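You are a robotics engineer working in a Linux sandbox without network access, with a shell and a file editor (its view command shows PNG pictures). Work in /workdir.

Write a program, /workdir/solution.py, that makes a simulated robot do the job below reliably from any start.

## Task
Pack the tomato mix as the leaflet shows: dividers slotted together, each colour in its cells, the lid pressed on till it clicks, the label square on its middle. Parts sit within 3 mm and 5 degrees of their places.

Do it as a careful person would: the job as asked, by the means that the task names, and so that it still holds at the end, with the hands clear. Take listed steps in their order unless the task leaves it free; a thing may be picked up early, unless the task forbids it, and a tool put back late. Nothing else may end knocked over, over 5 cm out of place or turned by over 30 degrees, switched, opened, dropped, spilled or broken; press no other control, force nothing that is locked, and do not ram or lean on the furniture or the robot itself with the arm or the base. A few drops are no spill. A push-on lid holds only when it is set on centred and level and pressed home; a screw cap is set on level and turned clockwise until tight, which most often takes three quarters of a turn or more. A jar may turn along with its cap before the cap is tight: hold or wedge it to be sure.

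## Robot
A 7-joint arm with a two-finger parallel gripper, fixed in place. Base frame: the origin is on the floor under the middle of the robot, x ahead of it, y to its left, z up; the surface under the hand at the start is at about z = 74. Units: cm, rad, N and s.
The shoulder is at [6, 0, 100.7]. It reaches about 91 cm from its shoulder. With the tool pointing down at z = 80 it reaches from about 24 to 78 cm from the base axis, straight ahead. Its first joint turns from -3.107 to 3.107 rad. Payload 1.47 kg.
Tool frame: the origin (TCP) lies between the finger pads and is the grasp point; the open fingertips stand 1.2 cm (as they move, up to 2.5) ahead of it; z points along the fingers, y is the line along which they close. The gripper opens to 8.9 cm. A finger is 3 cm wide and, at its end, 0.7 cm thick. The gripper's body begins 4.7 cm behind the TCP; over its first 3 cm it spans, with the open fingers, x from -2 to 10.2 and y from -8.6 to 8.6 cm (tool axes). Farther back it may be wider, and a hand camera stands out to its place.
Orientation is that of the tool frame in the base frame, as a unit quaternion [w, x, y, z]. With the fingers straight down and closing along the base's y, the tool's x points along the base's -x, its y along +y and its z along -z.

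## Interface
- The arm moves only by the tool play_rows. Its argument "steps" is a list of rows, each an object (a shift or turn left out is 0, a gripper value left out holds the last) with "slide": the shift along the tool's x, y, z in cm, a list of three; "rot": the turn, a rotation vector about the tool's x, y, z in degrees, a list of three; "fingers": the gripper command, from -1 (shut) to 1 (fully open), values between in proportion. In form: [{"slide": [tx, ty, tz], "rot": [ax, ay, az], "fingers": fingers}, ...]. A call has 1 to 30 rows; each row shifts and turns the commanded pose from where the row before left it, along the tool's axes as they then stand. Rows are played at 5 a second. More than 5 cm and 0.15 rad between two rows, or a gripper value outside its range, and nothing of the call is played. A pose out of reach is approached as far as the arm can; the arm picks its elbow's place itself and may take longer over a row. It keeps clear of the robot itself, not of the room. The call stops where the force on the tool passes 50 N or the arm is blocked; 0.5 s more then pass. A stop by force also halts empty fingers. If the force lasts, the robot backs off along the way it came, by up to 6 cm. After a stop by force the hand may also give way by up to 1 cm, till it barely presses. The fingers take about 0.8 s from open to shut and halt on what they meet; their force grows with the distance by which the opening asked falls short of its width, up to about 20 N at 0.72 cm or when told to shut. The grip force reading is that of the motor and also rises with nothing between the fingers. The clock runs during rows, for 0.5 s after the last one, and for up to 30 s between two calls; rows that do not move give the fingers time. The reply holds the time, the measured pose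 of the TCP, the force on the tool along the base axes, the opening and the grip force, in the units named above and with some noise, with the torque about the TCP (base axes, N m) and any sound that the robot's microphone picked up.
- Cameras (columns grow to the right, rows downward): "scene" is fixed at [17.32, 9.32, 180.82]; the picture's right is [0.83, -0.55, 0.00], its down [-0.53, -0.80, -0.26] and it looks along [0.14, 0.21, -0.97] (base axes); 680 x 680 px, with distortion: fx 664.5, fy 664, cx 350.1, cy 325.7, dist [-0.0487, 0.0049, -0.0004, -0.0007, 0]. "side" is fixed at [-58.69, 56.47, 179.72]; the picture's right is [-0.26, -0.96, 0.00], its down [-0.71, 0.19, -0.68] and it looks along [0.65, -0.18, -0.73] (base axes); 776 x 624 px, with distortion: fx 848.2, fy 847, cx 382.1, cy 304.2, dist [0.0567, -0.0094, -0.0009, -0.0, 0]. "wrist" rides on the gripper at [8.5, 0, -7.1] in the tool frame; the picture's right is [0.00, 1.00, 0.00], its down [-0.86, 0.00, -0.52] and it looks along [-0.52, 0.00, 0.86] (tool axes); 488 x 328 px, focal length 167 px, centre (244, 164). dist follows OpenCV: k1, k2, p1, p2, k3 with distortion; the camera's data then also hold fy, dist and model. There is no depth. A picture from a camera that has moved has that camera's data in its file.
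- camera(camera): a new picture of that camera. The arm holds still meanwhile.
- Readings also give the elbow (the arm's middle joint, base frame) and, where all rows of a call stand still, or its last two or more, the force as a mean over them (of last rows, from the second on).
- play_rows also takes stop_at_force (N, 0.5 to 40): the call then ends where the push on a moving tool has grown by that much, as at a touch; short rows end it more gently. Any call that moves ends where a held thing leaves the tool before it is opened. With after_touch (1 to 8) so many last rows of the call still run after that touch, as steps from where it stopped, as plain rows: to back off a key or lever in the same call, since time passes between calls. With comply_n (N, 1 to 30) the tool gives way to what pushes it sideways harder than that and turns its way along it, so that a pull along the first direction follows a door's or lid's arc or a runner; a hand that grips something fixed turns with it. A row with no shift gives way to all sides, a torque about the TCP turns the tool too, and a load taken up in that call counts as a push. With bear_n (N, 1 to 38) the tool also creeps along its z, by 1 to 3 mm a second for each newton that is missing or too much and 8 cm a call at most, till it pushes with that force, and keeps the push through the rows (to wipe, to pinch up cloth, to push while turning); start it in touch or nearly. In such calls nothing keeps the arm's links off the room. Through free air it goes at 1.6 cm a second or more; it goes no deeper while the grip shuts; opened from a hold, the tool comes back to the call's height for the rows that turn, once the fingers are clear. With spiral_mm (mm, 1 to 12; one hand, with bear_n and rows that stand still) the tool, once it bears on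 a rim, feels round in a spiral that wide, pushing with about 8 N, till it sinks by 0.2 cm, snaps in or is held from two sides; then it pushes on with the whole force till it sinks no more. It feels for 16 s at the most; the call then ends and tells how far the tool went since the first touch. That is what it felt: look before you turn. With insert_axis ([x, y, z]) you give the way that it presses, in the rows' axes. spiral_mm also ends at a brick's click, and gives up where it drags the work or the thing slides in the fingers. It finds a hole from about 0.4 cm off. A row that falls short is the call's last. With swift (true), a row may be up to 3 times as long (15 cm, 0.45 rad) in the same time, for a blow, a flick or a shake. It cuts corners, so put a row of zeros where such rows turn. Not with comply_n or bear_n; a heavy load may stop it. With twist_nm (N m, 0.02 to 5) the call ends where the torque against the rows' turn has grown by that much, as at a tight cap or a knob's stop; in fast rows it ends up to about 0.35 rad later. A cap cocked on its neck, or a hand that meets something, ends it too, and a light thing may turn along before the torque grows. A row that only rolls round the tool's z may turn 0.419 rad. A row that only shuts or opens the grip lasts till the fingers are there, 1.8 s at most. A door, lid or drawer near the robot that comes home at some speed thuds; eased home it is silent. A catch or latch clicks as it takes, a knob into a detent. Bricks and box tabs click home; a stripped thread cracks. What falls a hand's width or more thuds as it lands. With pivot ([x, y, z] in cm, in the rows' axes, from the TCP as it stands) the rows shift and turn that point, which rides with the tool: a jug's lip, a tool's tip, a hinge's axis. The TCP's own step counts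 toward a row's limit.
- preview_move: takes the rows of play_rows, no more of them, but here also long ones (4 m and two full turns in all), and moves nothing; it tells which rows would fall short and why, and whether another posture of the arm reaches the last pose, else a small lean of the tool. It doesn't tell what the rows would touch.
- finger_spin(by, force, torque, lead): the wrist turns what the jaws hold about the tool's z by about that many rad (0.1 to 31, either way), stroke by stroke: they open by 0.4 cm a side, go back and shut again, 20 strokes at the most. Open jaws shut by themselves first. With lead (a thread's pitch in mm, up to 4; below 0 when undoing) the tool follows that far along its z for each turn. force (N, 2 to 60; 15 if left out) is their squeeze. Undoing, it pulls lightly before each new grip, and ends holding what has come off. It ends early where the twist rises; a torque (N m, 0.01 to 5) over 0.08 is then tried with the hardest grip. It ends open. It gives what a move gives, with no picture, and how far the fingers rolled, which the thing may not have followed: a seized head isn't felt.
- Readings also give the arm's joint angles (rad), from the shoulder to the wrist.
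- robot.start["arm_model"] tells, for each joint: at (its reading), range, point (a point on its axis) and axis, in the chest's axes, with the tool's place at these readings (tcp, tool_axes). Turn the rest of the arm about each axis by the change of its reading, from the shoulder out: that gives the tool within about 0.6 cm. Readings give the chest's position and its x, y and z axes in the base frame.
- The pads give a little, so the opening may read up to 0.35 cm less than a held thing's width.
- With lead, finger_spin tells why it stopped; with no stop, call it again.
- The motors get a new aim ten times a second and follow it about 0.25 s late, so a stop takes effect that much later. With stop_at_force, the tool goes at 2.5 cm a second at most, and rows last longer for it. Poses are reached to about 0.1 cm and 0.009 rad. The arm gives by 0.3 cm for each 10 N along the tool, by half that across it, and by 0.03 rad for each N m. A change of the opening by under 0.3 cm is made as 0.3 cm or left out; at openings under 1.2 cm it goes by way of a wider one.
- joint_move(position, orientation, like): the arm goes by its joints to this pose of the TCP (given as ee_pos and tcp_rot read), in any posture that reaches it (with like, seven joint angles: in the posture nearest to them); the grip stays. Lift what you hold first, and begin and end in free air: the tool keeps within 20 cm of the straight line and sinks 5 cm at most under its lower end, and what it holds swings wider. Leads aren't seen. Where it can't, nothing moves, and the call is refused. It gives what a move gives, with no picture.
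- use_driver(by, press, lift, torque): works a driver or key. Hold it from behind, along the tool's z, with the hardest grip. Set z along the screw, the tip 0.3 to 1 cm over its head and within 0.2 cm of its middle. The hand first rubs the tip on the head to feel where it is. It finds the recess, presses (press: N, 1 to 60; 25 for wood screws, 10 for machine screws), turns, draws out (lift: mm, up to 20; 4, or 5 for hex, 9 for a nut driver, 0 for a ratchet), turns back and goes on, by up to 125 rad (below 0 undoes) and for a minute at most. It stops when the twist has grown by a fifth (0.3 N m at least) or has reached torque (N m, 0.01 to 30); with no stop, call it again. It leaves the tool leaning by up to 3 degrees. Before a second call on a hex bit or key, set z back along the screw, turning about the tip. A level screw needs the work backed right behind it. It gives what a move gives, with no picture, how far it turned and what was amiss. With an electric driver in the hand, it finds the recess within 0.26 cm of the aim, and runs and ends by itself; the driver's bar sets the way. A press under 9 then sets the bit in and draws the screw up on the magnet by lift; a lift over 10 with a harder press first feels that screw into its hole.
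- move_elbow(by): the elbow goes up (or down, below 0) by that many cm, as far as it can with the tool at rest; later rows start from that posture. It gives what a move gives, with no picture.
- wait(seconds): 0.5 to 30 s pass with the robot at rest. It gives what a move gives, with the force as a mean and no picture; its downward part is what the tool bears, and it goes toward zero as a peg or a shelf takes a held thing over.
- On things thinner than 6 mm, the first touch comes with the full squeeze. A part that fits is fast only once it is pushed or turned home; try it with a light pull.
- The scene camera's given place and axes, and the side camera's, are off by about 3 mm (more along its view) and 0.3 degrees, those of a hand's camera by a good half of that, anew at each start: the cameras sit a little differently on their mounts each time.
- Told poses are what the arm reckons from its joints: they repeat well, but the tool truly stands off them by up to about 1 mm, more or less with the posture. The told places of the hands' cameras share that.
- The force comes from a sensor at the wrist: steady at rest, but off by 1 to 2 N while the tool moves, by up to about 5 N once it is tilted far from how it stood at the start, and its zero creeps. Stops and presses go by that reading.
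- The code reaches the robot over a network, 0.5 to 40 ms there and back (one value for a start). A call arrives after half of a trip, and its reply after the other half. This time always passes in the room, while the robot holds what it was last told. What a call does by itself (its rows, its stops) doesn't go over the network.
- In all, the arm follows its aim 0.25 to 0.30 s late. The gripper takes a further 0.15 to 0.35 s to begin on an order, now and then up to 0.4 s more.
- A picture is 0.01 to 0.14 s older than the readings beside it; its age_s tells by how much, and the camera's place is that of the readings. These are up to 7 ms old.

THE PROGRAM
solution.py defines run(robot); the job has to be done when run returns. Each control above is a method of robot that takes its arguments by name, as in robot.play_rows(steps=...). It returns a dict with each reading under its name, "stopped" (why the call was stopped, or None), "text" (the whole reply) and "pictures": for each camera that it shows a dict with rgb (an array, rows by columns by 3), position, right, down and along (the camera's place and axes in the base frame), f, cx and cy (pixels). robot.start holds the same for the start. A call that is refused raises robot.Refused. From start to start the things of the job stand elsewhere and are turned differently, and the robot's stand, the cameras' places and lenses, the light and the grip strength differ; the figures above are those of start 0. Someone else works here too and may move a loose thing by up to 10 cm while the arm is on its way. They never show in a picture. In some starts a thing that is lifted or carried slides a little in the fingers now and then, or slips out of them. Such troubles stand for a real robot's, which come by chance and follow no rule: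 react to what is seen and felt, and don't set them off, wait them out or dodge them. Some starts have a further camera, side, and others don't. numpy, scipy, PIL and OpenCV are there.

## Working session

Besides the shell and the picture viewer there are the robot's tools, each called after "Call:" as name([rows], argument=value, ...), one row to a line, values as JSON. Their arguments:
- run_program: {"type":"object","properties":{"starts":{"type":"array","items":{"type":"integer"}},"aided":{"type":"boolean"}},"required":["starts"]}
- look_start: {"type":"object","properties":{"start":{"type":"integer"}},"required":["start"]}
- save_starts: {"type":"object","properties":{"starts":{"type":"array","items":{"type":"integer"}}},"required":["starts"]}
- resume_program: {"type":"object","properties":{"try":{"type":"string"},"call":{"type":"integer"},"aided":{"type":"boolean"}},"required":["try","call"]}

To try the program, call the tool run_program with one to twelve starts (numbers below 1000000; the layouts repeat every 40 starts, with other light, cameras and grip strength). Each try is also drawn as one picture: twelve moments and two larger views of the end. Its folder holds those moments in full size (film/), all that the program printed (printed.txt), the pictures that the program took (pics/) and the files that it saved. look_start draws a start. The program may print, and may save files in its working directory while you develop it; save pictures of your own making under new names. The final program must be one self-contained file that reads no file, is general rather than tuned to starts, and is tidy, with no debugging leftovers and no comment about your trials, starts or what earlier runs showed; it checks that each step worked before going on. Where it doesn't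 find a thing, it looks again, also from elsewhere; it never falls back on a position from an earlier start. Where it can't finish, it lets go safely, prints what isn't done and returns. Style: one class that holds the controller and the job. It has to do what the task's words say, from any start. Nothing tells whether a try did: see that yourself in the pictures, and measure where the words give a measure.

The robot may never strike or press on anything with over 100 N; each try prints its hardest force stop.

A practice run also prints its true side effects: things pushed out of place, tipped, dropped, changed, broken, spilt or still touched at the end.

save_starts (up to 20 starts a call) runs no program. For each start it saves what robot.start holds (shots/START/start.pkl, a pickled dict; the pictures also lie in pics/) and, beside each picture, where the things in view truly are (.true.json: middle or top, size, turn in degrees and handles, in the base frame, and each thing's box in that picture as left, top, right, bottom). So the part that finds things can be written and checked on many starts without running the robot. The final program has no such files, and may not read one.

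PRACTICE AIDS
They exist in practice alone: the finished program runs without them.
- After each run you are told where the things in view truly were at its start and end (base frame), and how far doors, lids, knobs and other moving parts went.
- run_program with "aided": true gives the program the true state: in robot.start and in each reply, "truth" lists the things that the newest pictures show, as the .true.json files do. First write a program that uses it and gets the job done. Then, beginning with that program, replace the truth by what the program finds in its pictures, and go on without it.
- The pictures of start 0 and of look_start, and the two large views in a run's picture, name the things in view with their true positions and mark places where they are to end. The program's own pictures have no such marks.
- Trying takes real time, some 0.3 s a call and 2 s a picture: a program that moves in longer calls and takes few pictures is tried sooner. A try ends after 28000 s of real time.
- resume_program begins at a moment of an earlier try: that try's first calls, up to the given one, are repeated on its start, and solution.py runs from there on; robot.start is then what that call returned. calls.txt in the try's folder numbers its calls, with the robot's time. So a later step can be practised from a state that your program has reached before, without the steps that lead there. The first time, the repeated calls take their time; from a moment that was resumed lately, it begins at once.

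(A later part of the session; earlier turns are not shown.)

```bash
cd /workdir; cat src/c_eyes.py
```

```text
    # ---------------------------------------------------------------- pictures

    def prepare(self, shot, camera, width):
        """A picture in units of the table's brightness, with its corrected camera."""
        origin = np.array(shot['position'], float)
        axes = np.array([shot['right'], shot['down'], shot['along']], float)
        pic = SimpleNamespace(
            rgb=shot['rgb'].astype(np.float32), origin=origin, axes=axes,
            focal=np.array([shot['f'], shot.get('fy', shot['f'])]),
            middle=np.array([shot['cx'], shot['cy']]), dist=shot.get('dist'),
            free=np.ones(shot['rgb'].shape[:2], np.uint8))
        if camera == 'wrist':
            pic.R = axes.T @ self.mount_axes
            pic.p = origin - pic.R @ self.mount
            pic.origin = origin + pic.R @ self.mount_error[:3]
            pic.axes = axes @ pic.R @ turn(-self.mount_error[3:]) @ pic.R.T
            self.mask_fingers(pic, width)
        if camera not in self.gains:
            self.gains[camera] = self.table_colour(pic)
        pic.rgb /= self.gains[camera]
        return pic

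    def blank(self, pic, vertices):
        """Takes a convex body out of the picture's plain view."""
        cv2.fillConvexPoly(pic.free, cv2.convexHull(np.int32(np.round(self.project(pic, vertices)))), 0)

    def mask_fingers(self, pic, width):
        tip, half = self.tip(width), width / 2
        parts = [corners((-1.3, 1.3), (half - 0.1, half + 0.8), (tip - 2.2, tip + 0.1)),
                 corners((-1.5, 1.5), (half - 0.1, half + 1.4), (tip - 4.6, tip - 1.9)),
                 np.r_[corners((-1.9, 1.9), (half - 0.1, half + 1.9), (tip - 3.9,)),
                       corners((-1.9, 1.9), (0.4, half + 5.5), (-5.5,))]]
        for part, side in product(parts, (1, -1)):
            self.blank(pic, pic.p + (part * [1, side, 1]) @ pic.R.T)
        pic.free[int(self.project(pic, pic.p + pic.R @ [3.0, 0, -4.7])[0, 1]):] = 0

    def table_colour(self, pic):
        """The bare table, which is a slightly bluish grey, sets the white balance."""
        rgb, seen = self.ortho(pic, at_height(self.centre, TABLE), 0.0, (30, 30), 0.5)
        pixels = rgb[seen]
        level = pixels.mean(1)
        low, high = np.percentile(level, (15, 45))
        return np.float32(np.median(pixels[(level >= low) & (level <= high)], 0) / [0.95, 1.0, 1.04])

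    @staticmethod
    def project(pic, points):
        local = (np.reshape(points, (-1, 3)) - pic.origin) @ pic.axes.T
        xy = local[:, :2] / np.maximum(local[:, 2:], 0.1)
        if pic.dist is not None:
            k1, k2, p1, p2, k3 = pic.dist
            x, y = np.clip(xy, -1.5, 1.5).T
            rr = x * x + y * y
            radial = 1 + rr * (k1 + rr * (k2 + rr * k3))
            xy = np.column_stack([x * radial + 2 * p1 * x * y + p2 * (rr + 2 * x * x),
                                  y * radial + 2 * p2 * x * y + p1 * (rr + 2 * y * y)])
        return xy * pic.focal + pic.middle

    @staticmethod
    def sample(pic, uv):
        """Colours at a grid of pixel places, and which of them are in plain view."""
        uv = np.float32(uv)
        return (cv2.remap(pic.rgb, uv, None, cv2.INTER_LINEAR, borderMode=cv2.BORDER_REPLICATE),
                cv2.remap(pic.free, uv, None, cv2.INTER_NEAREST) > 0)

    def ortho(self, pic, centre, heading, half, res):
        """The level plane round centre as seen from above; its columns run along heading."""
        u, v = (np.arange(-round(h / res), round(h / res) + 1) * res for h in half)
        points = centre + u[None, :, None] * unit(heading) + v[:, None, None] * unit(heading + QUARTER)
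        return self.sample(pic, self.project(pic, points).reshape(len(v), len(u), 2))

    def sweep(self, pic, centre, radius, margin, res, headings, features, score):
        """The best (score, place, heading) of a pattern within radius of centre."""
        layers = np.float32(features(*self.ortho(pic, centre, 0.0, (radius + margin,) * 2, res)))
        n = len(layers) // 2
        rows, cols = np.mgrid[-n:n + 1, -n:n + 1]
        outside = np.hypot(rows, cols) * res > radius
        best = (-np.inf, centre, 0.0)
        for heading in headings:
            matrix = cv2.getRotationMatrix2D((n, n), np.degrees(heading), 1)
            turned = cv2.warpAffine(layers, matrix, (2 * n + 1,) * 2)

            def box(layer, du, dv, u=0.0, v=0.0):
                size = tuple(2 * int(d / res / 2) + 1 for d in (du, dv))
                return np.roll(cv2.blur(layer, size), (-round(v / res), -round(u / res)), (0, 1))

            scores = score(turned, box)
            scores[outside] = -np.inf
            i, j = np.unravel_index(np.argmax(scores), scores.shape)
            if scores[i, j] > best[0]:
                shift = (j - n) * unit(heading) + (i - n) * unit(heading + QUARTER)
                best = (scores[i, j], centre + shift * res, heading)
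        return best

    def fit_outline(self, pics, shape, x, spread, channel, contrast, use=None):
        """Fits the outline of the convex body shape(x, pic) to the edges at which channel rises
        toward its inside. Returns x and the share of the outline that was found."""
        start = x = np.array(x, float)
        spread = np.array(spread, float)
        share = 0.0
        for reach in (6, 3, 2):
            marks = [self.edge_marks(pic, shape(x, pic), channel, reach, use) for pic in pics]
            weight = np.concatenate([np.clip(m.strength / contrast, 0, 1) ** 2 for m in marks])
            if len(weight) < 8:
                return x, 0.0

            def misses(x):
                return np.concatenate([
                    np.sum((self.project(pic, m.mix @ shape(x, pic)) - m.found) * m.normal, 1)
                    for pic, m in zip(pics, marks)])

            for scale in (reach / 2, reach / 3, reach / 4, reach / 4):
                miss = misses(x)
                slope = np.column_stack([(misses(x + d) - miss) / 0.01 for d in np.diag(spread * 0.01)])
                w = weight / (1 + (miss / scale) ** 2) ** 2
                step = np.linalg.solve(slope.T @ (slope * w[:, None]) + np.eye(len(x)),
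                                       slope.T @ (w * miss) + (x - start) / spread)
                x = x - step * spread
            share = np.mean((np.abs(misses(x)) < 1.0) & (weight > 0.25))
        return x, share

    def edge_marks(self, pic, vertices, channel, reach, use):
        """Points along a convex body's outline, each with the nearest edge across it."""
        uv = self.project(pic, vertices)
        hull = cv2.convexHull(np.float32(uv), returnPoints=False).ravel()
        mix, normal = [np.zeros((0, len(uv)))], [np.zeros((0, 2))]
        for a, b in zip(hull, np.roll(hull, -1)):
            along = uv[b] - uv[a]
            length = np.linalg.norm(along)
            if length < 1 or (use is not None and not (use[a] and use[b])):
                continue
            count = int(np.clip(length / 3, 1, 80))
            t = (np.arange(count) + 0.5) / count
            mix.append(np.outer(1 - t, np.eye(len(uv))[a]) + np.outer(t, np.eye(len(uv))[b]))
            across = np.array([-along[1], along[0]]) / length
            normal.append(np.tile(across * np.sign(across @ (uv.mean(0) - uv[a])), (count, 1)))
        mix, normal = np.concatenate(mix), np.concatenate(normal)
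        if not len(mix):
            return SimpleNamespace(mix=mix, normal=normal, found=normal, strength=np.zeros(0))
        steps = np.arange(-reach - 1.5, reach + 1.6, 0.5)
        points = self.project(pic, mix @ vertices)
        grid = points[:, None] + normal[:, None] * steps[:, None]
        views = [self.sample(pic, grid + k * normal[:, None, ::-1] * [1, -1]) for k in (-1, 0, 1)]
        profile = channel(np.mean([rgb for rgb, _ in views], 0))
        rise, steps = profile[:, 4:] - profile[:, :-4], steps[2:-2]
        k = 1 + np.argmax((rise * np.exp(-0.5 * (steps / reach) ** 2))[:, 1:-1], 1)
        before, peak, after = (rise[np.arange(len(k)), k + d] for d in (-1, 0, 1))
        fine = np.clip((after - before) / np.maximum(2 * (2 * peak - before - after), 1e-6), -1, 1)
        found = points + normal * (steps[k] + 0.5 * fine)[:, None]
        seen = views[1][1].all(1)
        return SimpleNamespace(mix=mix[seen], normal=normal[seen], found=found[seen], strength=peak[seen])

    # ---------------------------------------------------------------- finding the parts

    @staticmethod
    def blue(rgb):
        return rgb[..., 2] - rgb[..., 0]

    @staticmethod
    def tint(rgb):
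        """Red against blue whatever the shade: above 0 for card, below 0 for the punnet."""
        return (rgb[..., 0] - rgb[..., 2]) / (rgb[..., 0] + rgb[..., 2] + 0.1)

    @staticmethod
    def placed(vertices, x, z):
        return vertices @ turn(UP * x[2]).T + [x[0], x[1], z]

    def spot_punnet(self, pic, near, radius):
        def features(rgb, seen):
            return np.dstack([(self.tint(rgb) < -0.2) & seen, (rgb.min(2) > 1.3) & seen])

        def score(layers, box):
            blue, white = cv2.split(layers)
            ring = (box(white, 24, 14) * 336 - box(white, 20, 10) * 200) / 136
            return 2 * box(blue, 20, 10) - box(blue, 24, 14) * 1.68 + 0.5 * box(blue, 18, 8) + 0.5 * ring

        value, place, heading = self.sweep(pic, at_height(near, RIM - 1.5), radius, 13, 0.4,
                                           np.radians(np.arange(0, 180, 5)), features, score)
        return (at_height(place, RIM), heading) if value > 0.8 else None

    def fit_punnet(self, pics, guess, calibrate=False):
        """The rim's (x, y, heading); with calibrate also the wrist camera's error on its mount."""
        body = corners((-PUNNET[0] / 2, PUNNET[0] / 2), (-PUNNET[1] / 2, PUNNET[1] / 2), (0, -PUNNET[2]))

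        def shape(x, pic):
            vertices = self.placed(body, x, RIM)
            if calibrate:
                local = (vertices - pic.origin) @ pic.R - x[3:6]
                vertices = pic.origin + local @ turn(x[6:]) @ pic.R.T
            return vertices

        extra = ([0.17] * 3 + [0.003] * 3) * calibrate
        return self.fit_outline(pics, shape, [*guess] + [0] * len(extra), [1, 1, 0.1] + extra,
                                self.blue, 0.3, body[:, 2] == 0)

    def spot_divider(self, pic, near, radius, length, z, headings=None):
        """Place and heading of the bright top edge of a divider of that length at height z."""
        def features(rgb, seen):
            card = (rgb[..., 1] > 0.55 * rgb[..., 0]) & (self.tint(rgb) < 0.45)
            return np.clip(-self.blue(rgb), 0, 0.6) * np.where(card, 1, 0.3) * seen

        def score(warm, box):
            thirds = [box(warm, length / 3, 0.3, u=k * length / 3) for k in (-1, 0, 1)]
            flanks = np.maximum(box(warm, length, 0.5, v=1.6), box(warm, length, 0.5, v=-1.6))
            beside = (box(warm, length, 0.2, v=0.6) + box(warm, length, 0.2, v=-0.6)) / 2
            beyond = sum(box(warm, 2, 0.3, u=k * (length / 2 + 1.2)) for k in (-1, 1))
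            return (np.mean(thirds, 0) + np.min(thirds, 0)) / 2 - 0.6 * (flanks + beyond) - 0.3 * beside

        if headings is None:
            headings = np.radians(np.arange(0, 180, 2.5 if length == LONG else 4))
        value, place, heading = self.sweep(pic, at_height(near, z), radius, length / 2 + 2.5,
                                           0.15 if radius < 15 else 0.2, headings, features, score)
        return (place, heading) if value > 0.12 else None

    def fit_divider(self, pic, place, heading, length):
        """The exact middle and heading of a divider's top edge, seen from straight above it."""
        res = 0.04
        for half in (0.6, 0.35):
            rgb, seen = self.ortho(pic, place, heading, (length / 2 + 1.2, half), res)
            warm = np.clip(-self.blue(rgb), 0, None)
            v, u = ((np.arange(n) - n // 2) * res for n in warm.shape)
            ridge = np.clip(warm - 0.5 * warm.max(0), 0, None) + 1e-6
            good = (np.abs(u) < length / 2 - 0.6) & seen[np.abs(v) < 0.2].all(0) & (warm.max(0) > 0.25)
            if good.sum() * res < 0.7 * length:
                return None
            slope, offset = np.polyfit(u[good], (v @ ridge / ridge.sum(0))[good], 1)
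            place, heading = place + offset * unit(heading + QUARTER), heading + slope
        way = unit(heading) * np.sign(unit(heading) @ pic.R[:, 0])
        end = self.card_end(pic, place, way, length / 2, 1.2)
        return None if end is None else (place + way * (end - length / 2), heading)

    def card_end(self, pic, start, way, expected, reach):
        """How far from start along way the line of a divider ends in the picture."""
        s = expected + np.arange(-reach - 0.5, reach + 0.5, 0.02)
        side = np.cross(way, UP)
        points = start + s[None, :, None] * way + np.array([-0.05, 0, 0.05])[:, None, None] * side
        rgb, seen = self.sample(pic, self.project(pic, points).reshape(3, -1, 2))
        tint = np.clip(self.tint(rgb.mean(0)), 0, 0.25)
        drop = np.convolve(tint, np.r_[-np.ones(12), np.ones(12)] / 12, 'same')
        drop[:25] = drop[-25:] = 0
        k = int(np.argmax(drop))
        if drop[k] < 0.08 or not seen[1, k - 10:k + 10].all():
            return None
        near = np.clip(drop[k - 12:k + 13] - 0.6 * drop[k], 0, None)
        return float(s[k - 12:k + 13] @ near / near.sum()) - 0.04

    @staticmethod
    def colour_of(rgb):
        red, green, blue = rgb
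        hue = (green - blue) / max(red - blue, 0.05)
        return 'red' if hue < 0.16 else 'orange' if hue < 0.58 else 'yellow' if hue < 1.12 else 'green'

    def spot_tomatoes(self, pic, near, radius, z):
        """(place, colour) of each round, vivid thing of a tomato's size."""
        res = 0.15
        rgb, seen = self.ortho(pic, at_height(near, z), 0.0, (radius + 3,) * 2, res)
        top = rgb[..., :2].max(2)
        vivid = np.uint8((top - rgb[..., 2] > 0.45 * top) & (top - rgb[..., 2] > 0.4) & seen)
        outlines = cv2.findContours(vivid, cv2.RETR_EXTERNAL, cv2.CHAIN_APPROX_SIMPLE)[0]
        depth = cv2.distanceTransform(cv2.drawContours(vivid.copy(), outlines, -1, 1, -1), cv2.DIST_L2, 5) * res
        rows, cols = (np.mgrid[:len(top), :len(top)] - len(top) // 2) * res
        found = []
        while depth.max() > 1.2:
            k = np.unravel_index(np.argmax(cv2.blur(depth, (5, 5))), depth.shape)
            distance = np.hypot(rows - rows[k], cols - cols[k])
            core = (depth > depth[k] - 0.5) & (distance < 2)
            if depth[k] < 2.1 and vivid[(distance > 2.5) & (distance < 3)].mean() < 0.4:
                place = at_height(near, z) + [cols[core].mean(), rows[core].mean(), 0]
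                found.append((place, self.colour_of(np.median(rgb[(distance < 1.1) & (vivid > 0)], 0))))
            depth[distance < max(2.4, depth[k] + 1)] = 0
        return found

    def fit_tomato(self, pic, place, axes=None):
        """A tomato's exact middle: in a level plane, or along the given pair of directions."""
        axes = np.eye(3)[:2] if axes is None else np.array(axes)
        angles = np.arange(36) * np.pi / 18

        def shape(x, pic):
            middle = place + x[:2] @ axes
            sight = middle - pic.origin
            a = np.cross(sight, pic.axes[0])
            b = np.cross(sight, a)
            ring = np.outer(np.cos(angles), a / np.linalg.norm(a)) + np.outer(np.sin(angles), b / np.linalg.norm(b))
            return middle + ring * x[2] / np.sqrt(1 - x[2] ** 2 / (sight @ sight))

        def vivid(rgb):
            top = rgb[..., :2].max(-1)
            return (top - rgb[..., 2]) / (top + 0.6)

        x, share = self.fit_outline([pic], shape, [0, 0, TOMATO], [1, 1, 0.1], vivid, 0.12)
        return place + x[:2] @ axes if share > 0.5 else None

    def spot_lid(self, pic, near, radius, z):
        """The clear lid shows as a rectangle a little brighter than the table round it."""
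        def features(rgb, seen):
            level = np.log(np.clip(cv2.GaussianBlur(rgb.mean(2), (0, 0), 0.7), 0.3, 1.9))
            plain = seen & (np.abs(self.tint(cv2.blur(rgb, (3, 3)))) < 0.11)
            return np.dstack([level, plain, plain & (np.abs(level) < 0.35)])

        def score(layers, box):
            level, plain, table = cv2.split(layers)
            sides = []
            for axis, sign in product((0, 1), (1, -1)):
                def moved(layer, cm):
                    return np.roll(layer, -sign * round(cm / res), 1 - axis)
                step = np.clip(moved(level, -0.45) - moved(level, 0.45), -0.1, 0.15) / 0.15
                step *= moved(table, 0.9) * moved(plain, -0.6)
                size = (0.3, LID[1]) if axis == 0 else (LID[0], 0.3)
                sides.append(moved(box(step, *size), LID[axis] / 2))
            inside = box(np.float32(level > 0.55), 13, 5)
            return (np.mean(sides, 0) + np.sort(sides, 0)[:2].mean(0)) / 2 - 0.5 * inside

        res = 0.25
        value, place, heading = self.sweep(pic, at_height(near, z + 0.4), radius, 13, res,
                                           np.radians(np.arange(0, 180, 4)), features, score)
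        return (at_height(place, z), heading) if value > 0.45 else None

    def fit_lid(self, pic, place, heading, squeeze=1.0, least=0.6):
        """The exact middle of the lid's lower edge, which is level, and its heading.
        In the jaws the thin lid narrows to the share squeeze of its width."""
        body = corners((-LID[0] / 2, LID[0] / 2), squeeze * np.array([-LID[1], LID[1]]) / 2, (0, SKIRT))
        x, share = self.fit_outline(
            [pic], lambda x, _: self.placed(body, x, place[2]), [*place[:2], heading], [1, 1, 0.1],
            lambda rgb: np.log(np.clip(rgb.mean(-1), 0.3, 1.45)), 0.1)
        return (at_height(x, place[2]), x[2]) if share > least else None

    @staticmethod
    def label_print(res):
        """The label's dotted blue band and the white next to it, with the band's middle at v = 0."""
        v, u = np.mgrid[-round(1.0 / res):round(1.0 / res) + 1, -round(2.9 / res):round(2.9 / res) + 1] * res
        rgb = np.zeros(u.shape + (3,), np.float32) + np.float32([0.7, 1.1, 1.7])
        rgb[v > 0.82] = 2.6
        dots = (2.5, 0.6, 0.6), (2.8, 2.3, 0.6), (2.8, 1.4, 0.6), (1.6, 2.2, 0.7)
        for k, colour in enumerate(dots):
            rgb[np.hypot(u - 1.32 * (k - 1.5), v) < 0.55] = colour
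        return cv2.GaussianBlur(rgb, (0, 0), max(0.08 / res, 0.6))

    def spot_label(self, pic, near, radius, z, headings):
        """The label's middle and the heading of its long side, by the row of coloured dots."""
        res = 0.2
        pattern = self.label_print(res)

        def score(rgb, _):
            rows, cols = (n // 2 for n in pattern.shape[:2])
            return np.pad(cv2.matchTemplate(rgb, pattern, cv2.TM_CCOEFF_NORMED), ((rows,), (cols,)))

        value, dots, heading = self.sweep(pic, at_height(near, z), radius + 1.2, 3.5, res, headings,
                                          lambda rgb, seen: rgb * seen[..., None], score)
        return (dots + DOTS * unit(heading + QUARTER), heading) if value > 0.6 else None

    def fit_label(self, pic, place, heading):
        """The label's exact middle and heading: where its print matches the picture best."""
        res = 0.05
        pattern = self.label_print(res)
        half = [(n // 2) * res for n in pattern.shape[1::-1]]

        def misfit(x):
            angle = heading + x[2] / 3
            rgb, seen = self.ortho(pic, place + [x[0], x[1], 0] - DOTS * unit(angle + QUARTER), angle, half, res)
            if seen.mean() < 0.3:
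                return 1.0
            a, b = (c[seen] - c[seen].mean(0) for c in (rgb, pattern))
            return -np.sum(a * b) / np.sqrt(np.sum(a * a) * np.sum(b * b) + 1e-9)

        simplex = np.r_[np.zeros((1, 3)), 0.12 * np.eye(3)]
        best = minimize(misfit, np.zeros(3), method='Nelder-Mead',
                        options={'initial_simplex': simplex, 'xatol': 0.004, 'fatol': 1e-4})
        return (place + [best.x[0], best.x[1], 0], heading + best.x[2] / 3) if best.fun < -0.75 else None
```

```bash
cd /workdir; cat src/d_job.py; cat src/e_run.py
```

```text
    # ---------------------------------------------------------------- looking round

    def look(self, camera='wrist'):
        self.read(self.robot.wait(seconds=0.5))
        self.aim = (self.p, self.R)
        return self.prepare(self.robot.camera(camera=camera)['pictures'][camera], camera, self.opening)

    def lookout(self, aside=0.0):
        """A high pose from which the wrist camera takes in much of the table."""
        heading = self.azimuth(self.centre) + aside
        return self.shoulder + 42 * unit(heading) + 8 * UP, hand(heading, 0.5 * unit(heading))

    def wide_views(self):
        """Pictures of the whole table: the last one from above, a fresh one, then the hand's own."""
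        if self.overview is not None:
            yield self.overview
        away = self.azimuth(self.centre) - 1.4
        self.swing(self.shoulder + 33 * unit(away) + 5 * UP, hand(away))
        self.overview = self.look('scene')
        self.swing(*self.lookout())
        yield self.overview
        for aside in (0.0, -0.6, 0.6):
            self.go(self.lookout(aside))
            yield self.look()

    def find(self, spot, viewpoint, fit, size):
        """Spots a part from afar and measures it from close by.
        Gives the last picture, the part's place and its heading."""
        outline = corners((-size[0] / 2, size[0] / 2), (-size[1] / 2, size[1] / 2), (0,))
        for wide in self.wide_views():
            for _ in range(2):
                part = spot(wide, self.on_punnet(0, 0, TABLE), 52)
                if part is None:
                    break
                self.blank(wide, self.placed(outline, [*part[0][:2], part[1]], part[0][2]))
                found = self.close_in(spot, viewpoint, fit, part)
                if found is not None:
                    return found
        raise RuntimeError('it is nowhere to be seen')

    def close_in(self, spot, viewpoint, fit, part):
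        """Looks from viewpoint(place, heading), and follows the part if it has been moved."""
        for _ in range(4):
            try:
                pose = viewpoint(*part)
            except RuntimeError:
                return None
            self.travel(*pose, width=OPEN)
            pic = self.look()
            here = spot(pic, part[0], 1.5)
            exact = here and fit(pic, *here)
            if exact and apart(exact[0], part[0]) < 1.5 and abs(wrap(exact[1] - part[1], np.pi)) < 0.12:
                return (pic, *exact)
            moved = exact or spot(pic, part[0], 12)
            if moved is None or not exact and apart(moved[0], part[0]) < 0.2:
                return None
            part = moved
        return None

    def on_punnet(self, right, back, z):
        """The point so far to the right of and behind the punnet's middle."""
        heading = self.punnet[2]
        return at_height(self.punnet, z) + right * unit(heading) + back * unit(heading + QUARTER)

    def from_punnet(self, points):
        """How far points lie to the right of and behind the punnet's middle."""
        return (points - at_height(self.punnet, 0)) @ turn(UP * self.punnet[2])[:, :2]

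    def hide_punnet(self, pic):
        self.blank(pic, self.placed(corners((-10, 10), (-5.1, 5.1), (0, -4)), self.punnet, RIM))

    def find_punnet(self):
        """Measures the punnet from four sides, which also shows how the wrist camera really sits."""
        self.mount_error = np.zeros(6)
        self.swing(*self.lookout())
        self.look()
        for wide in self.wide_views():
            found = self.spot_punnet(wide, self.centre, 40)
            if found is None:
                continue
            place = found[0]
            heading = self.easy(place, found[1] + QUARTER) - QUARTER
            pics = []
            for twist, z in ((0, 16), (QUARTER, 22), (QUARTER, 13), (np.pi, 16)):
                self.go((at_height(place, TABLE + z), hand(heading + twist)))
                pics.append(self.look())
            found = self.spot_punnet(pics[1], place, 10)
            if found is None:
                continue
            guess = [*found[0][:2], heading + wrap(found[1] - heading, np.pi)]
            x, share = self.fit_punnet(pics, self.fit_punnet(pics[1:2], guess)[0], calibrate=True)
            if share > 0.6:
                self.punnet, self.mount_error = x[:3], x[3:]
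                return
        raise RuntimeError('the punnet is nowhere to be seen')

    def follow_punnet(self, *pics):
        """The punnet has some play in its nest, so it is measured again before each placing."""
        x, share = self.fit_punnet(pics, self.punnet)
        if share > 0.5:
            self.punnet = x
        elif share < 0.25:
            self.punnet = None
            raise RuntimeError('the punnet is not where it was')

    # ---------------------------------------------------------------- dividers

    def divider_viewpoint(self, length, place, heading):
        """The pose that puts the wrist camera into a divider's plane, between its ends."""
        heading = self.easy(place, heading)
        back, height = (0.0, 8.4) if length == LONG else (5.0, 6.0)
        return self.pointing_at(place - back * unit(heading), height, heading, heading)

    def take_divider(self, length):
        def spot(pic, near, radius):
            self.hide_punnet(pic)
            return self.spot_divider(pic, near, radius, length, RACKED)

        _, place, heading = self.find(spot, partial(self.divider_viewpoint, length),
                                      partial(self.fit_divider, length=length), (length, 2))
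        heading = self.easy(place, heading)
        depth = 1.5 if length == LONG else 1.0
        self.pinch(*self.pointing_at(place - UP * depth, TIP, heading, heading), 2.2, 0.0, (0.1, 0.6))
        self.hold(place, heading)
        self.rise(5.0, step=1.5)

    def check_held_divider(self, pic, length):
        """Measures how the divider sits along the fingers by the end that the camera sees."""
        place, heading = self.held()
        way = unit(heading)
        beyond = (pic.origin - place) @ way > length / 2
        end = self.card_end(pic, place - UP * DIVIDER_HEIGHT * beyond, way, length / 2, 1.2)
        if end is not None:
            self.hold(place + way * (end - length / 2 + 0.14 * beyond), heading)

    def slot_heading(self, length):
        return self.easy(self.on_punnet(0, 0, 0), self.punnet[2] + QUARTER * (length == SHORT))

    def divider_is_in(self, length, right):
        heading, seat = self.slot_heading(length), self.on_punnet(right, 0, SEATED)
        self.travel(*self.divider_viewpoint(length, seat, heading), height=SEATED + 6, width=OPEN)
        pic = self.look()
        self.follow_punnet(pic)
        seat = self.on_punnet(right, 0, SEATED)
        found = self.spot_divider(pic, seat, 1.0, length, SEATED, heading + np.radians([-4, -2, 0, 2, 4]))
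        return found is not None and abs((found[0] - seat) @ unit(heading + QUARTER)) < 0.35

    def insert_divider(self, length, right):
        """Lowers the held divider between the punnet's ribs, feeling for them if it meets an edge."""
        heading, above = self.slot_heading(length), RIM + DIVIDER_HEIGHT
        self.travel(*self.carrying(self.on_punnet(right, 0, above + 1.5), heading), step=3.0)
        pic = self.look()
        self.follow_punnet(pic)
        self.check_held_divider(pic, length)
        heading += wrap(self.punnet[2] - heading, QUARTER)
        lowest = SEATED + 1.0 * (length == SHORT)
        for along, aside in ((0, 0), (-0.15, 0), (0.15, 0), (0, 0.15), (0, -0.15), (-0.35, 0), (0.35, 0)):
            top = self.on_punnet(right, 0, above + 0.4) + along * unit(heading) + aside * unit(heading + QUARTER)
            self.go(self.carrying(top, heading), step=1.0)
            self.lower(self.carrying(at_height(top, lowest - 0.5), heading)[0][2])
            if self.held()[0][2] < lowest + 0.3:
                self.release(1.4)
                self.rise(2.2, step=1.0)
                return
            self.go(self.carrying(top, heading), step=1.0)
        raise RuntimeError('it does not go in')

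    def set_divider(self, length, right, again):
        """Puts a divider in. A short one is then pressed down into the long one's slot."""
        if not (again and self.divider_is_in(length, right)):
            self.take_divider(length)
            self.insert_divider(length, right)
        if length == SHORT:
            self.go((self.on_punnet(right, 0, SEATED + 1.6 + TIP), hand(self.slot_heading(length))), width=0.0)
            self.jaws(0.0)
            self.lower(SEATED + TIP - 0.5, step=0.3)
            if self.p[2] > SEATED + TIP + 0.3:
                raise RuntimeError('it stands too high')
            self.rise(2.0)
        if not self.divider_is_in(length, right):
            raise RuntimeError('it is not seen in its place')

    # ---------------------------------------------------------------- tomatoes

    def roomy_heading(self, place, others):
        """A heading at which the open fingers come down clear of other tomatoes and the punnet."""
        def room(heading):
            pads = self.placed(corners((-1.3, 0, 1.3), (-3.3, 3.3), (0,)), [*place[:2], heading], 0)
            gaps = [apart(pad, other) - TOMATO for pad in pads for other in others]
            gaps += list(np.max(np.abs(self.from_punnet(pads)) - np.array(PUNNET[:2]) / 2, 1) - 0.8)
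            return min(gaps + [0.6])

        return max(self.azimuth(place) + np.radians([0, 30, -30, 60, -60, 90]), key=room)

    def take_tomato(self, colour):
        def spot(pic, near, radius):
            self.hide_punnet(pic)
            places = [place for place, seen in self.spot_tomatoes(pic, near, radius, IN_TRAY) if seen == colour]
            return (min(places, key=partial(apart, near)), 0.0) if places else None

        def viewpoint(place, _):
            return self.pointing_at(place - 3 * unit(self.azimuth(place)), 9.0, self.azimuth(place))

        def fit(pic, place, _):
            exact = self.fit_tomato(pic, place)
            return None if exact is None else (exact, 0.0)

        pic, place, _ = self.find(spot, viewpoint, fit, (4.4, 4.4))
        others = [other for other, _ in self.spot_tomatoes(pic, place, 8, IN_TRAY) if apart(other, place) > 2]
        heading = self.roomy_heading(place, others)
        self.pinch(*self.pointing_at(place - UP * 0.3, TIP, heading), 5.4, 3.03, (3.1, 3.9))
        self.hold(place, heading)
        self.rise(5.5, step=1.5)

    def tomato_is_in(self, colour, right, back):
        heading = self.punnet[2] + QUARTER
        self.travel(self.on_punnet(right, back - 5.5, CLEAR - 1), hand(heading), height=CLEAR - 3, width=OPEN)
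        cell = self.on_punnet(right, back, IN_CELL)
        return any(seen == colour and apart(place, cell) < 1.2
                   for place, seen in self.spot_tomatoes(self.look(), cell, 3, IN_CELL))

    def pack_tomato(self, row, column, again):
        """Lets a tomato down into its cell, with the fingertips just over the cell's walls."""
        colour, right, back = PLAN[row][column], PITCH * (column - 1.5), PITCH * (row - 0.5)
        if again and self.tomato_is_in(colour, right, back):
            return
        self.take_tomato(colour)
        heading = self.punnet[2] + QUARTER
        self.travel(*self.carrying(self.on_punnet(right, back, RIM + 3), heading), height=RIM + 5, step=3.0)
        pic = self.look()
        self.follow_punnet(pic)
        place, held_heading = self.held()
        exact = self.fit_tomato(pic, place, self.R.T[:2])
        if exact is not None:
            self.hold(place + self.R[:, 0] * ((exact - place) @ self.R[:, 0]), held_heading)
        p, R = self.carrying(self.on_punnet(right, back, RIM + 1.5), heading)
        self.go((p, R), step=1.0)
        wall = SEATED if 0 < column < len(PLAN[row]) - 1 else RIM
        tips = corners((-TIP_HALF, TIP_HALF), (-2.7, 2.7), (TIP,)) @ R.T
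        self.lower(wall + 0.15 - tips[:, 2].min(), force=3.0, step=0.3)
        self.release(4.0)
        self.rise(3.0, step=1.5)
        if not self.tomato_is_in(colour, right, back):
            raise RuntimeError('it is not seen in its cell')

    # ---------------------------------------------------------------- the lid

    def lid_grip(self, place, heading):
        """The most upright, central and square pinch of the lid's raised middle that is in reach."""
        inward = -np.sign(wrap(heading - self.azimuth(place)))
        options = product((0, 10, 20, 30, 38, 45, 50), (0, 2, 4), (0, 10, 20, 28, 35))
        for lean, offset, skew in sorted(options, key=lambda o: o[0] / 10 + 0.8 * o[1] + (o[2] / 10) ** 2):
            way, slope = heading + inward * np.radians(skew), np.sin(np.radians(lean))
            R = hand(way, unit(way) * np.radians(lean))
            tips = place - offset * unit(heading) + slope * unit(way) + UP * 1.1 * (1 + slope)
            p = tips - R[:, 2] * self.tip(BOSS)
            if self.reaches(p + UP * 3.5, R, 0.4):
                return p, R, 6.8 + 2.1 * min(1, skew / 25), lean <= 20 and not (offset or skew)
        raise RuntimeError('it is out of reach')

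    def check_held_lid(self, pic, square):
        """Measures how the lid sits in the fingers. Held square, it can only slide along them."""
        place, heading = self.held()
        found = self.fit_lid(pic, place, heading, min(1.0, self.opening / BOSS), 0.7)
        if found is not None and square:
            shift = (found[0] - place) @ unit(heading)
            self.hold(place + unit(heading) * shift * (abs(shift) > 0.3), heading)
        elif found is not None:
            self.hold(*found)

    def lift_lid(self, place, heading):
        """Picks the lid up and tells whether the grip is square enough to press it on with."""
        heading = self.easy(place, heading)
        p, R, width, square = self.lid_grip(place, heading)
        squeeze = 4.45 if width < 7 else 4.7
        self.pinch(p, R, width, squeeze, (squeeze + 0.07, 6.5))
        self.hold(place, heading)
        self.go(self.aim[0] + UP * 1.5, self.aim[0] + UP * 3 - unit(self.azimuth(place)), step=1.0)
        self.check_held_lid(self.look(), square)
        return square

    def rest_lid(self):
        """Lays the held lid across the punnet, from where it can be taken square."""
        heading = self.easy(self.on_punnet(0, 0, 0), self.punnet[2] + QUARTER)
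        self.go(self.carrying(self.on_punnet(0, 0, RIM + 2), heading), step=3.0)
        self.lower(self.aim[0][2] - 3, force=2.5, step=0.3)
        self.lid_rest = (self.on_punnet(0, 0, RIM), heading)
        self.release(OPEN)

    def take_lid(self):
        """Takes the lid. One that is only just in reach is rested across the punnet and taken anew."""
        def spot(pic, near, radius):
            self.hide_punnet(pic)
            return self.spot_lid(pic, near, radius, TABLE)

        def viewpoint(place, heading):
            near = apart(place, self.shoulder) < 68
            return self.pointing_at(place, 18.0, self.easy(place, heading) if near else self.azimuth(place))

        if self.lid_rest is None:
            square = self.lift_lid(*self.find(spot, viewpoint, self.fit_lid, (LID[0] + 3, LID[1] + 3))[1:])
            place, heading = self.held()
            right, back = self.from_punnet(place)
            self.go(self.carrying(at_height(place, RIM + 2.2) - 2 * unit(self.azimuth(place)), heading),
                    self.carrying(self.on_punnet(0.8 * right, 0.35 * back, RIM + 2.2), heading), step=3.0)
            if square:
                return
            self.rest_lid()
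        place, heading = self.lid_rest
        self.travel(at_height(place, RIM + 13), hand(heading), width=OPEN)
        pic = self.look()
        found = self.spot_lid(pic, place, 6, RIM)
        found = self.fit_lid(pic, *(found or self.lid_rest))
        if found is None:
            self.lid_rest = None
            raise RuntimeError('it is not seen on the punnet')
        self.lift_lid(*found)

    def close_punnet(self, _):
        """Lowers the lid where its wall goes down deepest over the rim, then presses till it clicks."""
        self.take_lid()
        heading = self.easy(self.on_punnet(0, 0, 0), self.punnet[2])
        self.go(self.carrying(self.on_punnet(0, 0, RIM + 2), heading), step=3.0)
        pic = self.look()
        self.follow_punnet(pic)
        self.check_held_lid(pic, True)
        heading += wrap(self.punnet[2] - heading, np.pi)

        def feel(right, back):
            self.go(at_height(self.aim[0], self.aim[0][2] + RIM + 0.5 - self.held()[0][2]),
                    self.carrying(self.on_punnet(right, back, RIM + 0.5), heading), step=1.0)
            self.lower(self.aim[0][2] - 2, force=3.0)
            return self.held()[0][2]

        self.sounds, heights = '', {}
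        for offset in ((0, 0), (0.25, 0), (-0.25, 0), (0, 0.2), (0, -0.2), (0.5, 0), (-0.5, 0)):
            heights[offset] = feel(*offset)
            if heights[offset] < RIM - 0.3:
                break
        else:
            feel(*min(heights, key=heights.get))
        self.go(self.aim[0] - UP * 2, step=0.1, touch=22)
        if 'snap' not in self.sounds:
            self.rise(2.5, step=1.0)
            self.rest_lid()
            raise RuntimeError('it does not click')
        self.release(6.8)
        self.rise(6.0)

    # ---------------------------------------------------------------- the label

    def label_grip(self, hinge, heading):
        """A sideways pinch of the label's free end: the pose, a pose before it and its posture."""
        best = (np.inf,)
        for skew, pitch in np.radians([(0, 20), (0, 10), (0, 30), (10, 15), (20, 10), (30, 10)]):
            R = sideways(heading + skew * np.sign(wrap(self.azimuth(hinge) - heading)), pitch)
            p = hinge - R[:, 2] * (TIP + 0.25 + TIP_HALF * np.sin(skew))
            before = p - 5 * unit(heading) + 8 * UP
            toward = self.azimuth(p - R[:, 2] * 27)
            for elbow, forearm in product((0, 0.4, 0.8, -0.4), (0, 1.2, -1.2)):
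                seed = [toward - elbow / 2, 0.4, elbow, 1.7, forearm, 0.6, -QUARTER - forearm]
                q = self.inverse(p + 0.7 * unit(toward), R, seed)
                posture = None if q is None else self.inverse(before, R, q)
                if posture is None:
                    continue
                joints = self.forward(posture)[2]
                links = np.r_[np.linspace(joints[1], joints[3], 6), np.linspace(joints[3], joints[5], 6)]
                cost = (abs(elbow) + 2 * np.abs(posture - q).max()
                        + max(0, 15 - min(apart(point, MAST) for point in links))
                        + 3 * max(0, 0.35 - abs(q[5])) + 2 * max(0, np.abs(q[[4, 6]]).max() - 2.3))
                if cost < best[0]:
                    best = (cost, p, R, before, posture)
            if best[0] < 3:
                break
        if len(best) == 1:
            raise RuntimeError('it is out of reach')
        return best[1:]

    def take_label(self):
        """Pinches the label's free end and peels it off. Gives the hinge at which its held part
        bends and that part's axes, both in the tool's frame."""
        def spot(pic, near, radius):
            return self.spot_label(pic, near, radius, DISPENSED, self.punnet[2] + np.radians(np.arange(-70, 71, 7)))

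        def viewpoint(place, _):
            return self.pointing_at(place, 9.0, self.azimuth(place))

        _, place, heading = self.find(spot, viewpoint, self.fit_label, (7, 5))
        way = unit(heading + QUARTER)
        hinge = place - HINGE * way + UP * 0.05
        p, R, before, posture = self.label_grip(hinge, heading + QUARTER)
        self.go(self.aim[0] + 6 * (UP - unit(self.azimuth(place))), width=2.8)
        self.swing(before, R, posture)
        found = spot(self.look(), place, 12)
        if found is None or apart(found[0], place) > 1.0:
            raise RuntimeError('it is no longer where it was')
        self.go((p - R[:, 2] * 2.5, R), step=2.0)
        self.go((p, R), step=0.6)
        self.jaws(0.0)
        for degrees in (1.5, 3.0, 5.0):
            roll = turn(way * np.radians(degrees))
            self.go((hinge + UP * 0.04 * degrees + roll @ (p - hinge), roll @ R), step=0.3)
        self.go((p + 2 * UP - 0.5 * way, R), step=0.5)
        self.go(before + 4 * UP, step=2.0)
        if spot(self.look(), place, 2) is not None:
            raise RuntimeError('it stayed on the dispenser')
        dipped = turn(unit(heading) * np.arcsin(R[2, 2])) @ turn(UP * heading)
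        return R.T @ (hinge - p), R.T @ dipped

    def lay_label(self, hinge, axes):
        """Lays the label's free part on the lid, rolls the held part down and slips the fingers off it."""
        def pose(back, height, pitch, width=0.0):
            R = turn(UP * self.punnet[2]) @ turn([-np.radians(pitch), 0, 0]) @ axes.T
            return self.on_punnet(0, back - HINGE, CLOSED + height) - R @ hinge + R[:, 1] * width / 2, R

        self.swing(*pose(0, 14, 65))
        self.go(pose(1.6, 3, 65))
        self.go(pose(0.65, 1.8, 65), pose(0.1, 0.8, 70), pose(0, 0.2, 90), pose(0, 0.2, 100), step=0.6)
        for width in (0.6, 1.2, 1.8):
            self.go(pose(0, 0.2, 100, width), width=width)
        self.go(pose(0, -0.25, 100, 1.8), step=0.15)
        self.go(pose(0, 0.2, 100, 1.8), pose(-1.6, 0.2, 100, 1.8), step=0.3)
        self.rise(3.0, step=1.0)

    def label_on_lid(self):
        """The label's place and heading on the lid, or None."""
        self.travel(self.on_punnet(0, -3, CLOSED + 9), hand(self.punnet[2] + QUARTER), width=OPEN)
        pic = self.look()
        found = self.spot_label(pic, self.on_punnet(0, 0, CLOSED), 4, CLOSED,
                                self.punnet[2] + np.radians(np.arange(-28, 29, 7)))
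        return found and self.fit_label(pic, *found)

    def stick_label(self, again):
        """Measures the shut punnet from both ends, lays the label on and presses it down."""
        if not (again and self.label_on_lid()):
            pics = []
            for twist in (0, np.pi):
                self.travel(self.on_punnet(0, 0, CLOSED + 10), hand(self.punnet[2] + twist), width=OPEN)
                pics.append(self.look())
            self.follow_punnet(*pics)
            self.lay_label(*self.take_label())
        self.jaws(0.0)
        for back in (1.4, 0.0, -1.4):
            self.go((self.on_punnet(0, back, CLOSED + TIP + 0.8), hand(self.punnet[2])), step=2.0)
            self.lower(CLOSED + TIP - 0.8, force=5.0)
            self.rise(0.8)
        found = self.label_on_lid()
        if found is None:
            raise RuntimeError('it is not seen on the lid')
        if apart(found[0], self.punnet) > 0.35 or abs(found[1] - self.punnet[2]) > np.radians(5):
            raise RuntimeError('it is not square on the middle of the lid')

    # ---------------------------------------------------------------- the job

    def attempt(self, name, step):
        """Runs a step till it works, with a fresh look at the table after each mishap."""
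        for k in range(4):
            try:
                if self.punnet is None:
                    self.find_punnet()
                step(k > 0)
                return True
            except (RuntimeError, self.robot.Refused) as mishap:
                print(f'{name}: {mishap}')
            self.overview = None
            try:
                self.let_go()
            except (RuntimeError, self.robot.Refused) as mishap:
                print(f'letting go: {mishap}')
        return False

    def run(self):
        steps = [('long divider', partial(self.set_divider, LONG, 0.0))]
        steps += [(f'short divider {k + 1}', partial(self.set_divider, SHORT, PITCH * (k - 1))) for k in range(3)]
        steps += [(f'{colour} tomato in row {row + 1}', partial(self.pack_tomato, row, column))
                  for row, colours in enumerate(PLAN) for column, colour in enumerate(colours)]
        steps += [('lid', self.close_punnet), ('label', self.stick_label)]
        for k, (name, step) in enumerate(steps):
            if not self.attempt(name, step):
                print('Not done:', ', '.join(name for name, _ in steps[k:]))
                return
        print('The tomato mix is packed.')


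def run(robot):
    Packer(robot).run()
```

```bash
cd /workdir; cat src/e_dev.py; cat src/exp.py; cat off.py; cat sl.py; cat t13.py
```

```text
import pickle, sys, traceback
class Dev(Packer):
    def __init__(self, robot):
        self.log = []; self.T = {}; self.seen = []; self.t = 0; self.stepname = ''
        if robot.start['t'] > 5:
            run, call = RESUME; L = pickle.load(open(f'/workdir/runs/{run}/log.pkl', 'rb')); here = robot.start
            super().__init__(SimpleNamespace(start=pickle.load(open(f'/workdir/shots/{run.split("start")[1]}/start.pkl', 'rb')))); self.robot = robot
            self.read(here); self.aim = (self.p, self.R); self.calls = call
            for l in L[:2]: self.prepare(l['pic'], l['cam'], l['opening'])
            l = [l for l in L if l['call'] <= call + 1][-1]; self.punnet, self.mount_error, self.grip = l['punnet'], l['mount_error'], l['grip']; self.taken_at = l.get('taken_at'); self.lid_rest = l.get('lid_rest')
            for k in L:
                if k['call'] <= call + 1:
                    for t in k['truth']: self.T[t['name']] = t
            self.log = L[:2]
        else: super().__init__(robot); self.calls = 0
    def read(self, reply):
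        self.t = reply['t']; self.squeeze = reply['gripper_force']; self.calls = getattr(self, 'calls', -1) + 1
        if reply.get('heard'): print('   heard', reply['heard'], 'call', self.calls)
        return super().read(reply)
    def look(self, camera='wrist'):
        was = self.aim
        self.read(self.robot.wait(seconds=0.5)); self.aim = (self.p, self.R)
        r = self.robot.camera(camera=camera); self.calls += 1; tag = sys._getframe(1).f_code.co_name
        self.seen = r.get('truth', [])
        self.log.append(dict(tag=tag, step=self.stepname, cam=camera, pic=r['pictures'][camera], truth=self.seen, p=self.p, R=self.R, aim=was, opening=self.opening, call=self.calls,
                             lid_rest=self.lid_rest, punnet=self.punnet, mount_error=self.mount_error, grip=self.grip, taken_at=self.taken_at))
        for t in self.seen: self.T[t['name']] = t
        return self.prepare(r['pictures'][camera], camera, self.opening)
    def tr(self, name, near=None):
        c = [t for t in self.seen if name in t['name'] and 'rack' not in t['name'] and 'disp' not in t['name']] or [t for n, t in self.T.items() if name == n]
        return min(c, key=lambda t: 0 if near is None else np.linalg.norm(np.array(t['centre']) - near)) if c else None
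    def rel(self, name, right, back):
        t, p = self.tr(name, self.on_punnet(right, back, 77)), self.tr('cell punnet')
        if not t or not p: return '?'
        d = (np.array(t['centre']) - p['centre']) @ turn(UP * self.punnet[2])
        return '(%.2f %.2f z%.1f y%d t%d)' % (d[0] - right, d[1] - back, t['centre'][2], round(np.degrees(wrap(np.radians(t['yaw'] - p['yaw']), QUARTER))), t['tilt'])
    def lower(self, z, force=4.0, step=0.2):
        hit = super().lower(z, force, step); tag = sys._getframe(1).f_code.co_name
        if hit and tag in ('set_divider', 'insert_divider', 'feel'): print(' T%.2f' % (self.held()[0][2] if self.grip else self.p[2] - TIP), end='')
        elif hit and tag != 'stick_label': print('  ', tag, 'touch', round(self.p[2] - z, 2), end='')
        return hit
    def check_held_divider(self, pic, length):
        a = self.held(); super().check_held_divider(pic, length); self.show('divider', a, 1.5)
    def check_held_lid(self, pic, square):
        a = self.held(); super().check_held_lid(pic, square); self.show('lid', a, -1.05)
    def show(self, name, a, dz):
        b = self.held(); t = self.tr(name, b[0])
        if t: print('   held corr %.2f err' % ((b[0] - a[0]) @ unit(a[1])), ((b[0] - UP * dz - t['centre']) @ turn(UP * b[1])).round(2), 'tilt', t['tilt'], end='')
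    def set_divider(self, length, right, again):
        super().set_divider(length, right, again); print('  =>', self.rel('long divider' if length == LONG else 'short divider', right, 0))
    def pinch(self, p, R, width, closings, holds):
        super().pinch(p, R, width, closings, holds)
        if closings: print(' %.0fN' % self.squeeze + (' o%.2f' % self.opening) * (closings > 4), end='')
    def pack_tomato(self, row, column, again):
        super().pack_tomato(row, column, again); print('', self.rel('cocktail tomato', PITCH * (column - 1.5), PITCH * (row - .5)), end='\n' * (column + row == 4))
    def lid_grip(self, place, heading):
        r = super().lid_grip(place, heading); print('   lid r %.0f lean %.0f w %.1f' % (apart(place, self.shoulder), np.degrees(np.linalg.norm(unhand(r[1])[1])), r[2]), r[3], end=''); return r
    def label_grip(self, hinge, heading):
        r = super().label_grip(hinge, heading); t = self.tr('tomato label')
        print('\n   label skew %.0f pitch %.0f' % (np.degrees(wrap(heading_of(r[1][:, 2]) - heading)), np.degrees(np.arcsin(-r[1][2, 2]))), r[3].round(1), t and ((hinge + HINGE * unit(heading) - t['centre']) @ turn(UP * (heading - QUARTER))).round(2), end=''); return r
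    def label_on_lid(self):
        f = super().label_on_lid(); print(' seen', f and self.from_punnet(f[0]).round(2), end=''); self.pl(); return f
    def pl(self):
        print('  => label', self.rel('tomato label', 0, 0), 'lid', self.rel('domed lid', 0, 0))
    def attempt(self, name, step):
        self.stepname = name; self.marks = getattr(self, 'marks', []) + [(name, self.calls)]
        return super().attempt(name, step)
    def let_go(self):
        print('   MISHAP at call', self.calls, 'log', len(self.log), self.p.round(1), self.q.round(1)); super().let_go()


def run(robot):
    j = Dev(robot)
    try: experiment(j) if robot.start['t'] > 5 else j.run()
    except Exception: print(traceback.format_exc())
    print('t', j.t, 'calls', j.calls, [c for _, c in getattr(j, 'marks', [])])
    pickle.dump(j.log, open('log.pkl', 'wb'))
    print(' ' * 2000)
RESUME = ('025_start7', 161)
def experiment(j):
    T = [t for t in j.log[1]['truth'] if 'cocktail' in t['name']]
    pic = j.prepare(j.log[1]['pic'], 'scene', 8.9)
    asks = dict(orange=3.03, red=2.92, green=2.8, yellow=2.68)
    done = set()
    for t in T:
        c = np.array(t['centre']); colour = j.spot_tomatoes(pic, c, 2, IN_TRAY); colour = min(colour, key=lambda s: apart(s[0], c))[1]
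        wide = colour in done; done.add(colour)
        h = j.easy(c, np.radians(t['yaw']) + QUARTER * wide)
        p, R = j.pointing_at(at_height(c, IN_TRAY - .3), TIP, h)
        j.travel(p + UP * 3.5, R, width=5.4); j.go(p, step=1)
        print(colour, 'wide' if wide else 'narrow', end=': '); t0 = j.t
        for a in [asks[colour]] * (2 if wide else 1) + [3.03] * 3 * (not wide):
            r = j.robot.play_rows(steps=[{'fingers': j.fingers(a)}])
            print('%.2f>%.2f %.1fN %.1fs%s' % (a, r['opening'], r['gripper_force'], r['t'] - t0, ' STOP' * bool(r['stopped'])), end=' ')
            r = j.robot.wait(seconds=4); print('%.1fN |' % r['gripper_force'], end=' ')
            t0 = j.robot.play_rows(steps=[{'fingers': j.fingers(5.4)}])['t']
        print(); j.look()
    j.rise(8); r = j.robot.play_rows(steps=[{'fingers': -1}]); print('full', r['gripper_force'])
import sys,glob,pickle,time,numpy as np,cv2
from tile import tile
src=''.join(open(f'src/{n}.py').read() for n in('a_head','b_motion','c_eyes','d_job'))+'''
    def __init__(self): pass
    @staticmethod
    def tip(w): return np.interp(w, [3.6, 4.5, 5.3, 6.7, 8.9], [2.48, 2.37, 2.28, 1.97, 1.28])
'''
exec(src)
def load(run):
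    L=pickle.load(open((glob.glob(f'runs/{run}') or sorted(glob.glob(f'runs/{run}*')))[-1]+'/log.pkl','rb'))
    P=Packer(); P.gains={}; P.mount_error=np.zeros(6)
    W=[l for l in L if l['cam']=='wrist']
    P.mount=np.median([l['R'].T@(np.array(l['pic']['position'])-l['p']) for l in W],0)
    P.mount_axes=Rotation.from_matrix([np.array([l['pic'][k] for k in('right','down','along')])@l['R'] for l in W]).mean().as_matrix()
    c=[l for l in L if l['cam']=='scene'][0]['pic']; o,a=np.array(c['position']),np.array(c['along']); P.centre=o+a*(74-o[2])/a[2]
    T={}
    for l in L:
        for t in l['truth']: T.setdefault(t['name'],t)
        l['T']=dict(T); T={**T,**{t['name']:t for t in l['truth']}}; l['T']=T
    return P,L
def pic(P,l): return P.prepare(l['pic'],l['cam'],l['opening'])
def tag(L,t): return [l for l in L if l['tag']==t]
def tru(l,name,near=None):
    c=[t for t in l['truth'] if t['name']==name] or [l['T'][name]]
    t=min(c,key=lambda t:0 if near is None else np.linalg.norm(np.array(t['centre'][:2])-near[:2]))
    return np.array(t['centre'],float),np.radians(t['yaw'])
def err(f,t,per=np.pi):
    if f is None: return 'None'
    d=(np.r_[f[0][:2],0]-np.r_[t[0][:2],0]); return '(%.2f %.2f %.1f%s)'%(d@unit(t[1]),d@unit(t[1]+np.pi/2),np.degrees(wrap(f[1]-t[1],per)),' v%.2f'%f[2] if len(f)>2 else '')
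def calib(P,L):
    pic(P,tag(L,'over')[0]); V=tag(L,'punnet')[:4]; t=tru(V[0],'cell punnet')
    x,sh=P.fit_punnet([pic(P,l) for l in V],t[0]+[.3,.2,0],t[1]+.02,True); P.mount_error=x[3:]; return x,sh,t
def load2(run):
    P,L=load(run); pic(P,L[0]); P.mount_error=L[-1]['mount_error']; P.punnet=[l['punnet'] for l in L if l['punnet'] is not None][0]; return P,L
import sys,glob,pickle,cv2
from tile import *
# sl.py run scale ncol idx|tag[#k][:crop] ...
run,sc,n=sys.argv[1],float(sys.argv[2]),int(sys.argv[3])
ims=[]
def load(run): return pickle.load(open((glob.glob(f'runs/{run}') or sorted(glob.glob(f'runs/{run}*')))[-1]+'/log.pkl','rb'))
L=load(run)
for a in sys.argv[4:]:
    crop=None
    if a.startswith('@'): L=load(a[1:]); continue
    if ':' in a: a,c=a.split(':'); crop=list(map(int,c.split(',')))
    if a.isdigit(): l=L[int(a)]
    else:
        t,_,k=a.partition('#'); l=[l for l in L if l['tag']==t][int(k or 0)]
    i=l['pic']['rgb'][...,::-1]
    if crop: i=i[crop[1]:crop[3],crop[0]:crop[2]]
    i=cv2.resize(i,None,fx=sc,fy=sc,interpolation=cv2.INTER_CUBIC)
    cv2.putText(i,a,(4,14),0,0.5,(255,0,255),1)
    ims.append(i)
tile(ims,n,'v/a.png')
from off import *
ims=[]
for run in sys.argv[1:]:
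    P,L=load2(run); out=[]
    for l in tag(L,'insert_divider')[:2]:
        p=pic(P,l); P.aim=(l['p'],l['R']); P.grip=l['grip']; place,h=P.held(); way=unit(h)
        long=l['step'].startswith('long'); n=LONG if long else SHORT
        t=[t for t in l['truth'] if t['name']==('long divider' if long else 'short divider')]; t=min(t,key=lambda t:np.linalg.norm(np.array(t['centre'])-place))
        c=np.array(t['centre'])+UP*1.5
        beyond=(p.origin-place)@way>n/2
        e=P.card_end(p,c-UP*3*beyond,way,n/2,1.2)
        x,_=P.fit_punnet([p],l['punnet']); tp=tru(l,'cell punnet')
        out.append('%s true-believed %.2f dz %.2f; end err %.2f; punnet err %.2f'%(l['step'][:4],(c-place)@way,c[2]-place[2],e-n/2+.14*beyond,(at_height(x,0)-at_height(tp[0],0))@way))
        if long:
            rgb,_=P.ortho(p,c+way*n/2,h,(1,.5),.01); rgb[:,100]=(0,3,0); ims.append(np.uint8(np.clip(rgb*80,0,255))[...,::-1].copy())
    print(run,P.mount_error.round(3),' | '.join(out))
tile(ims,6,'v/a.png')
```

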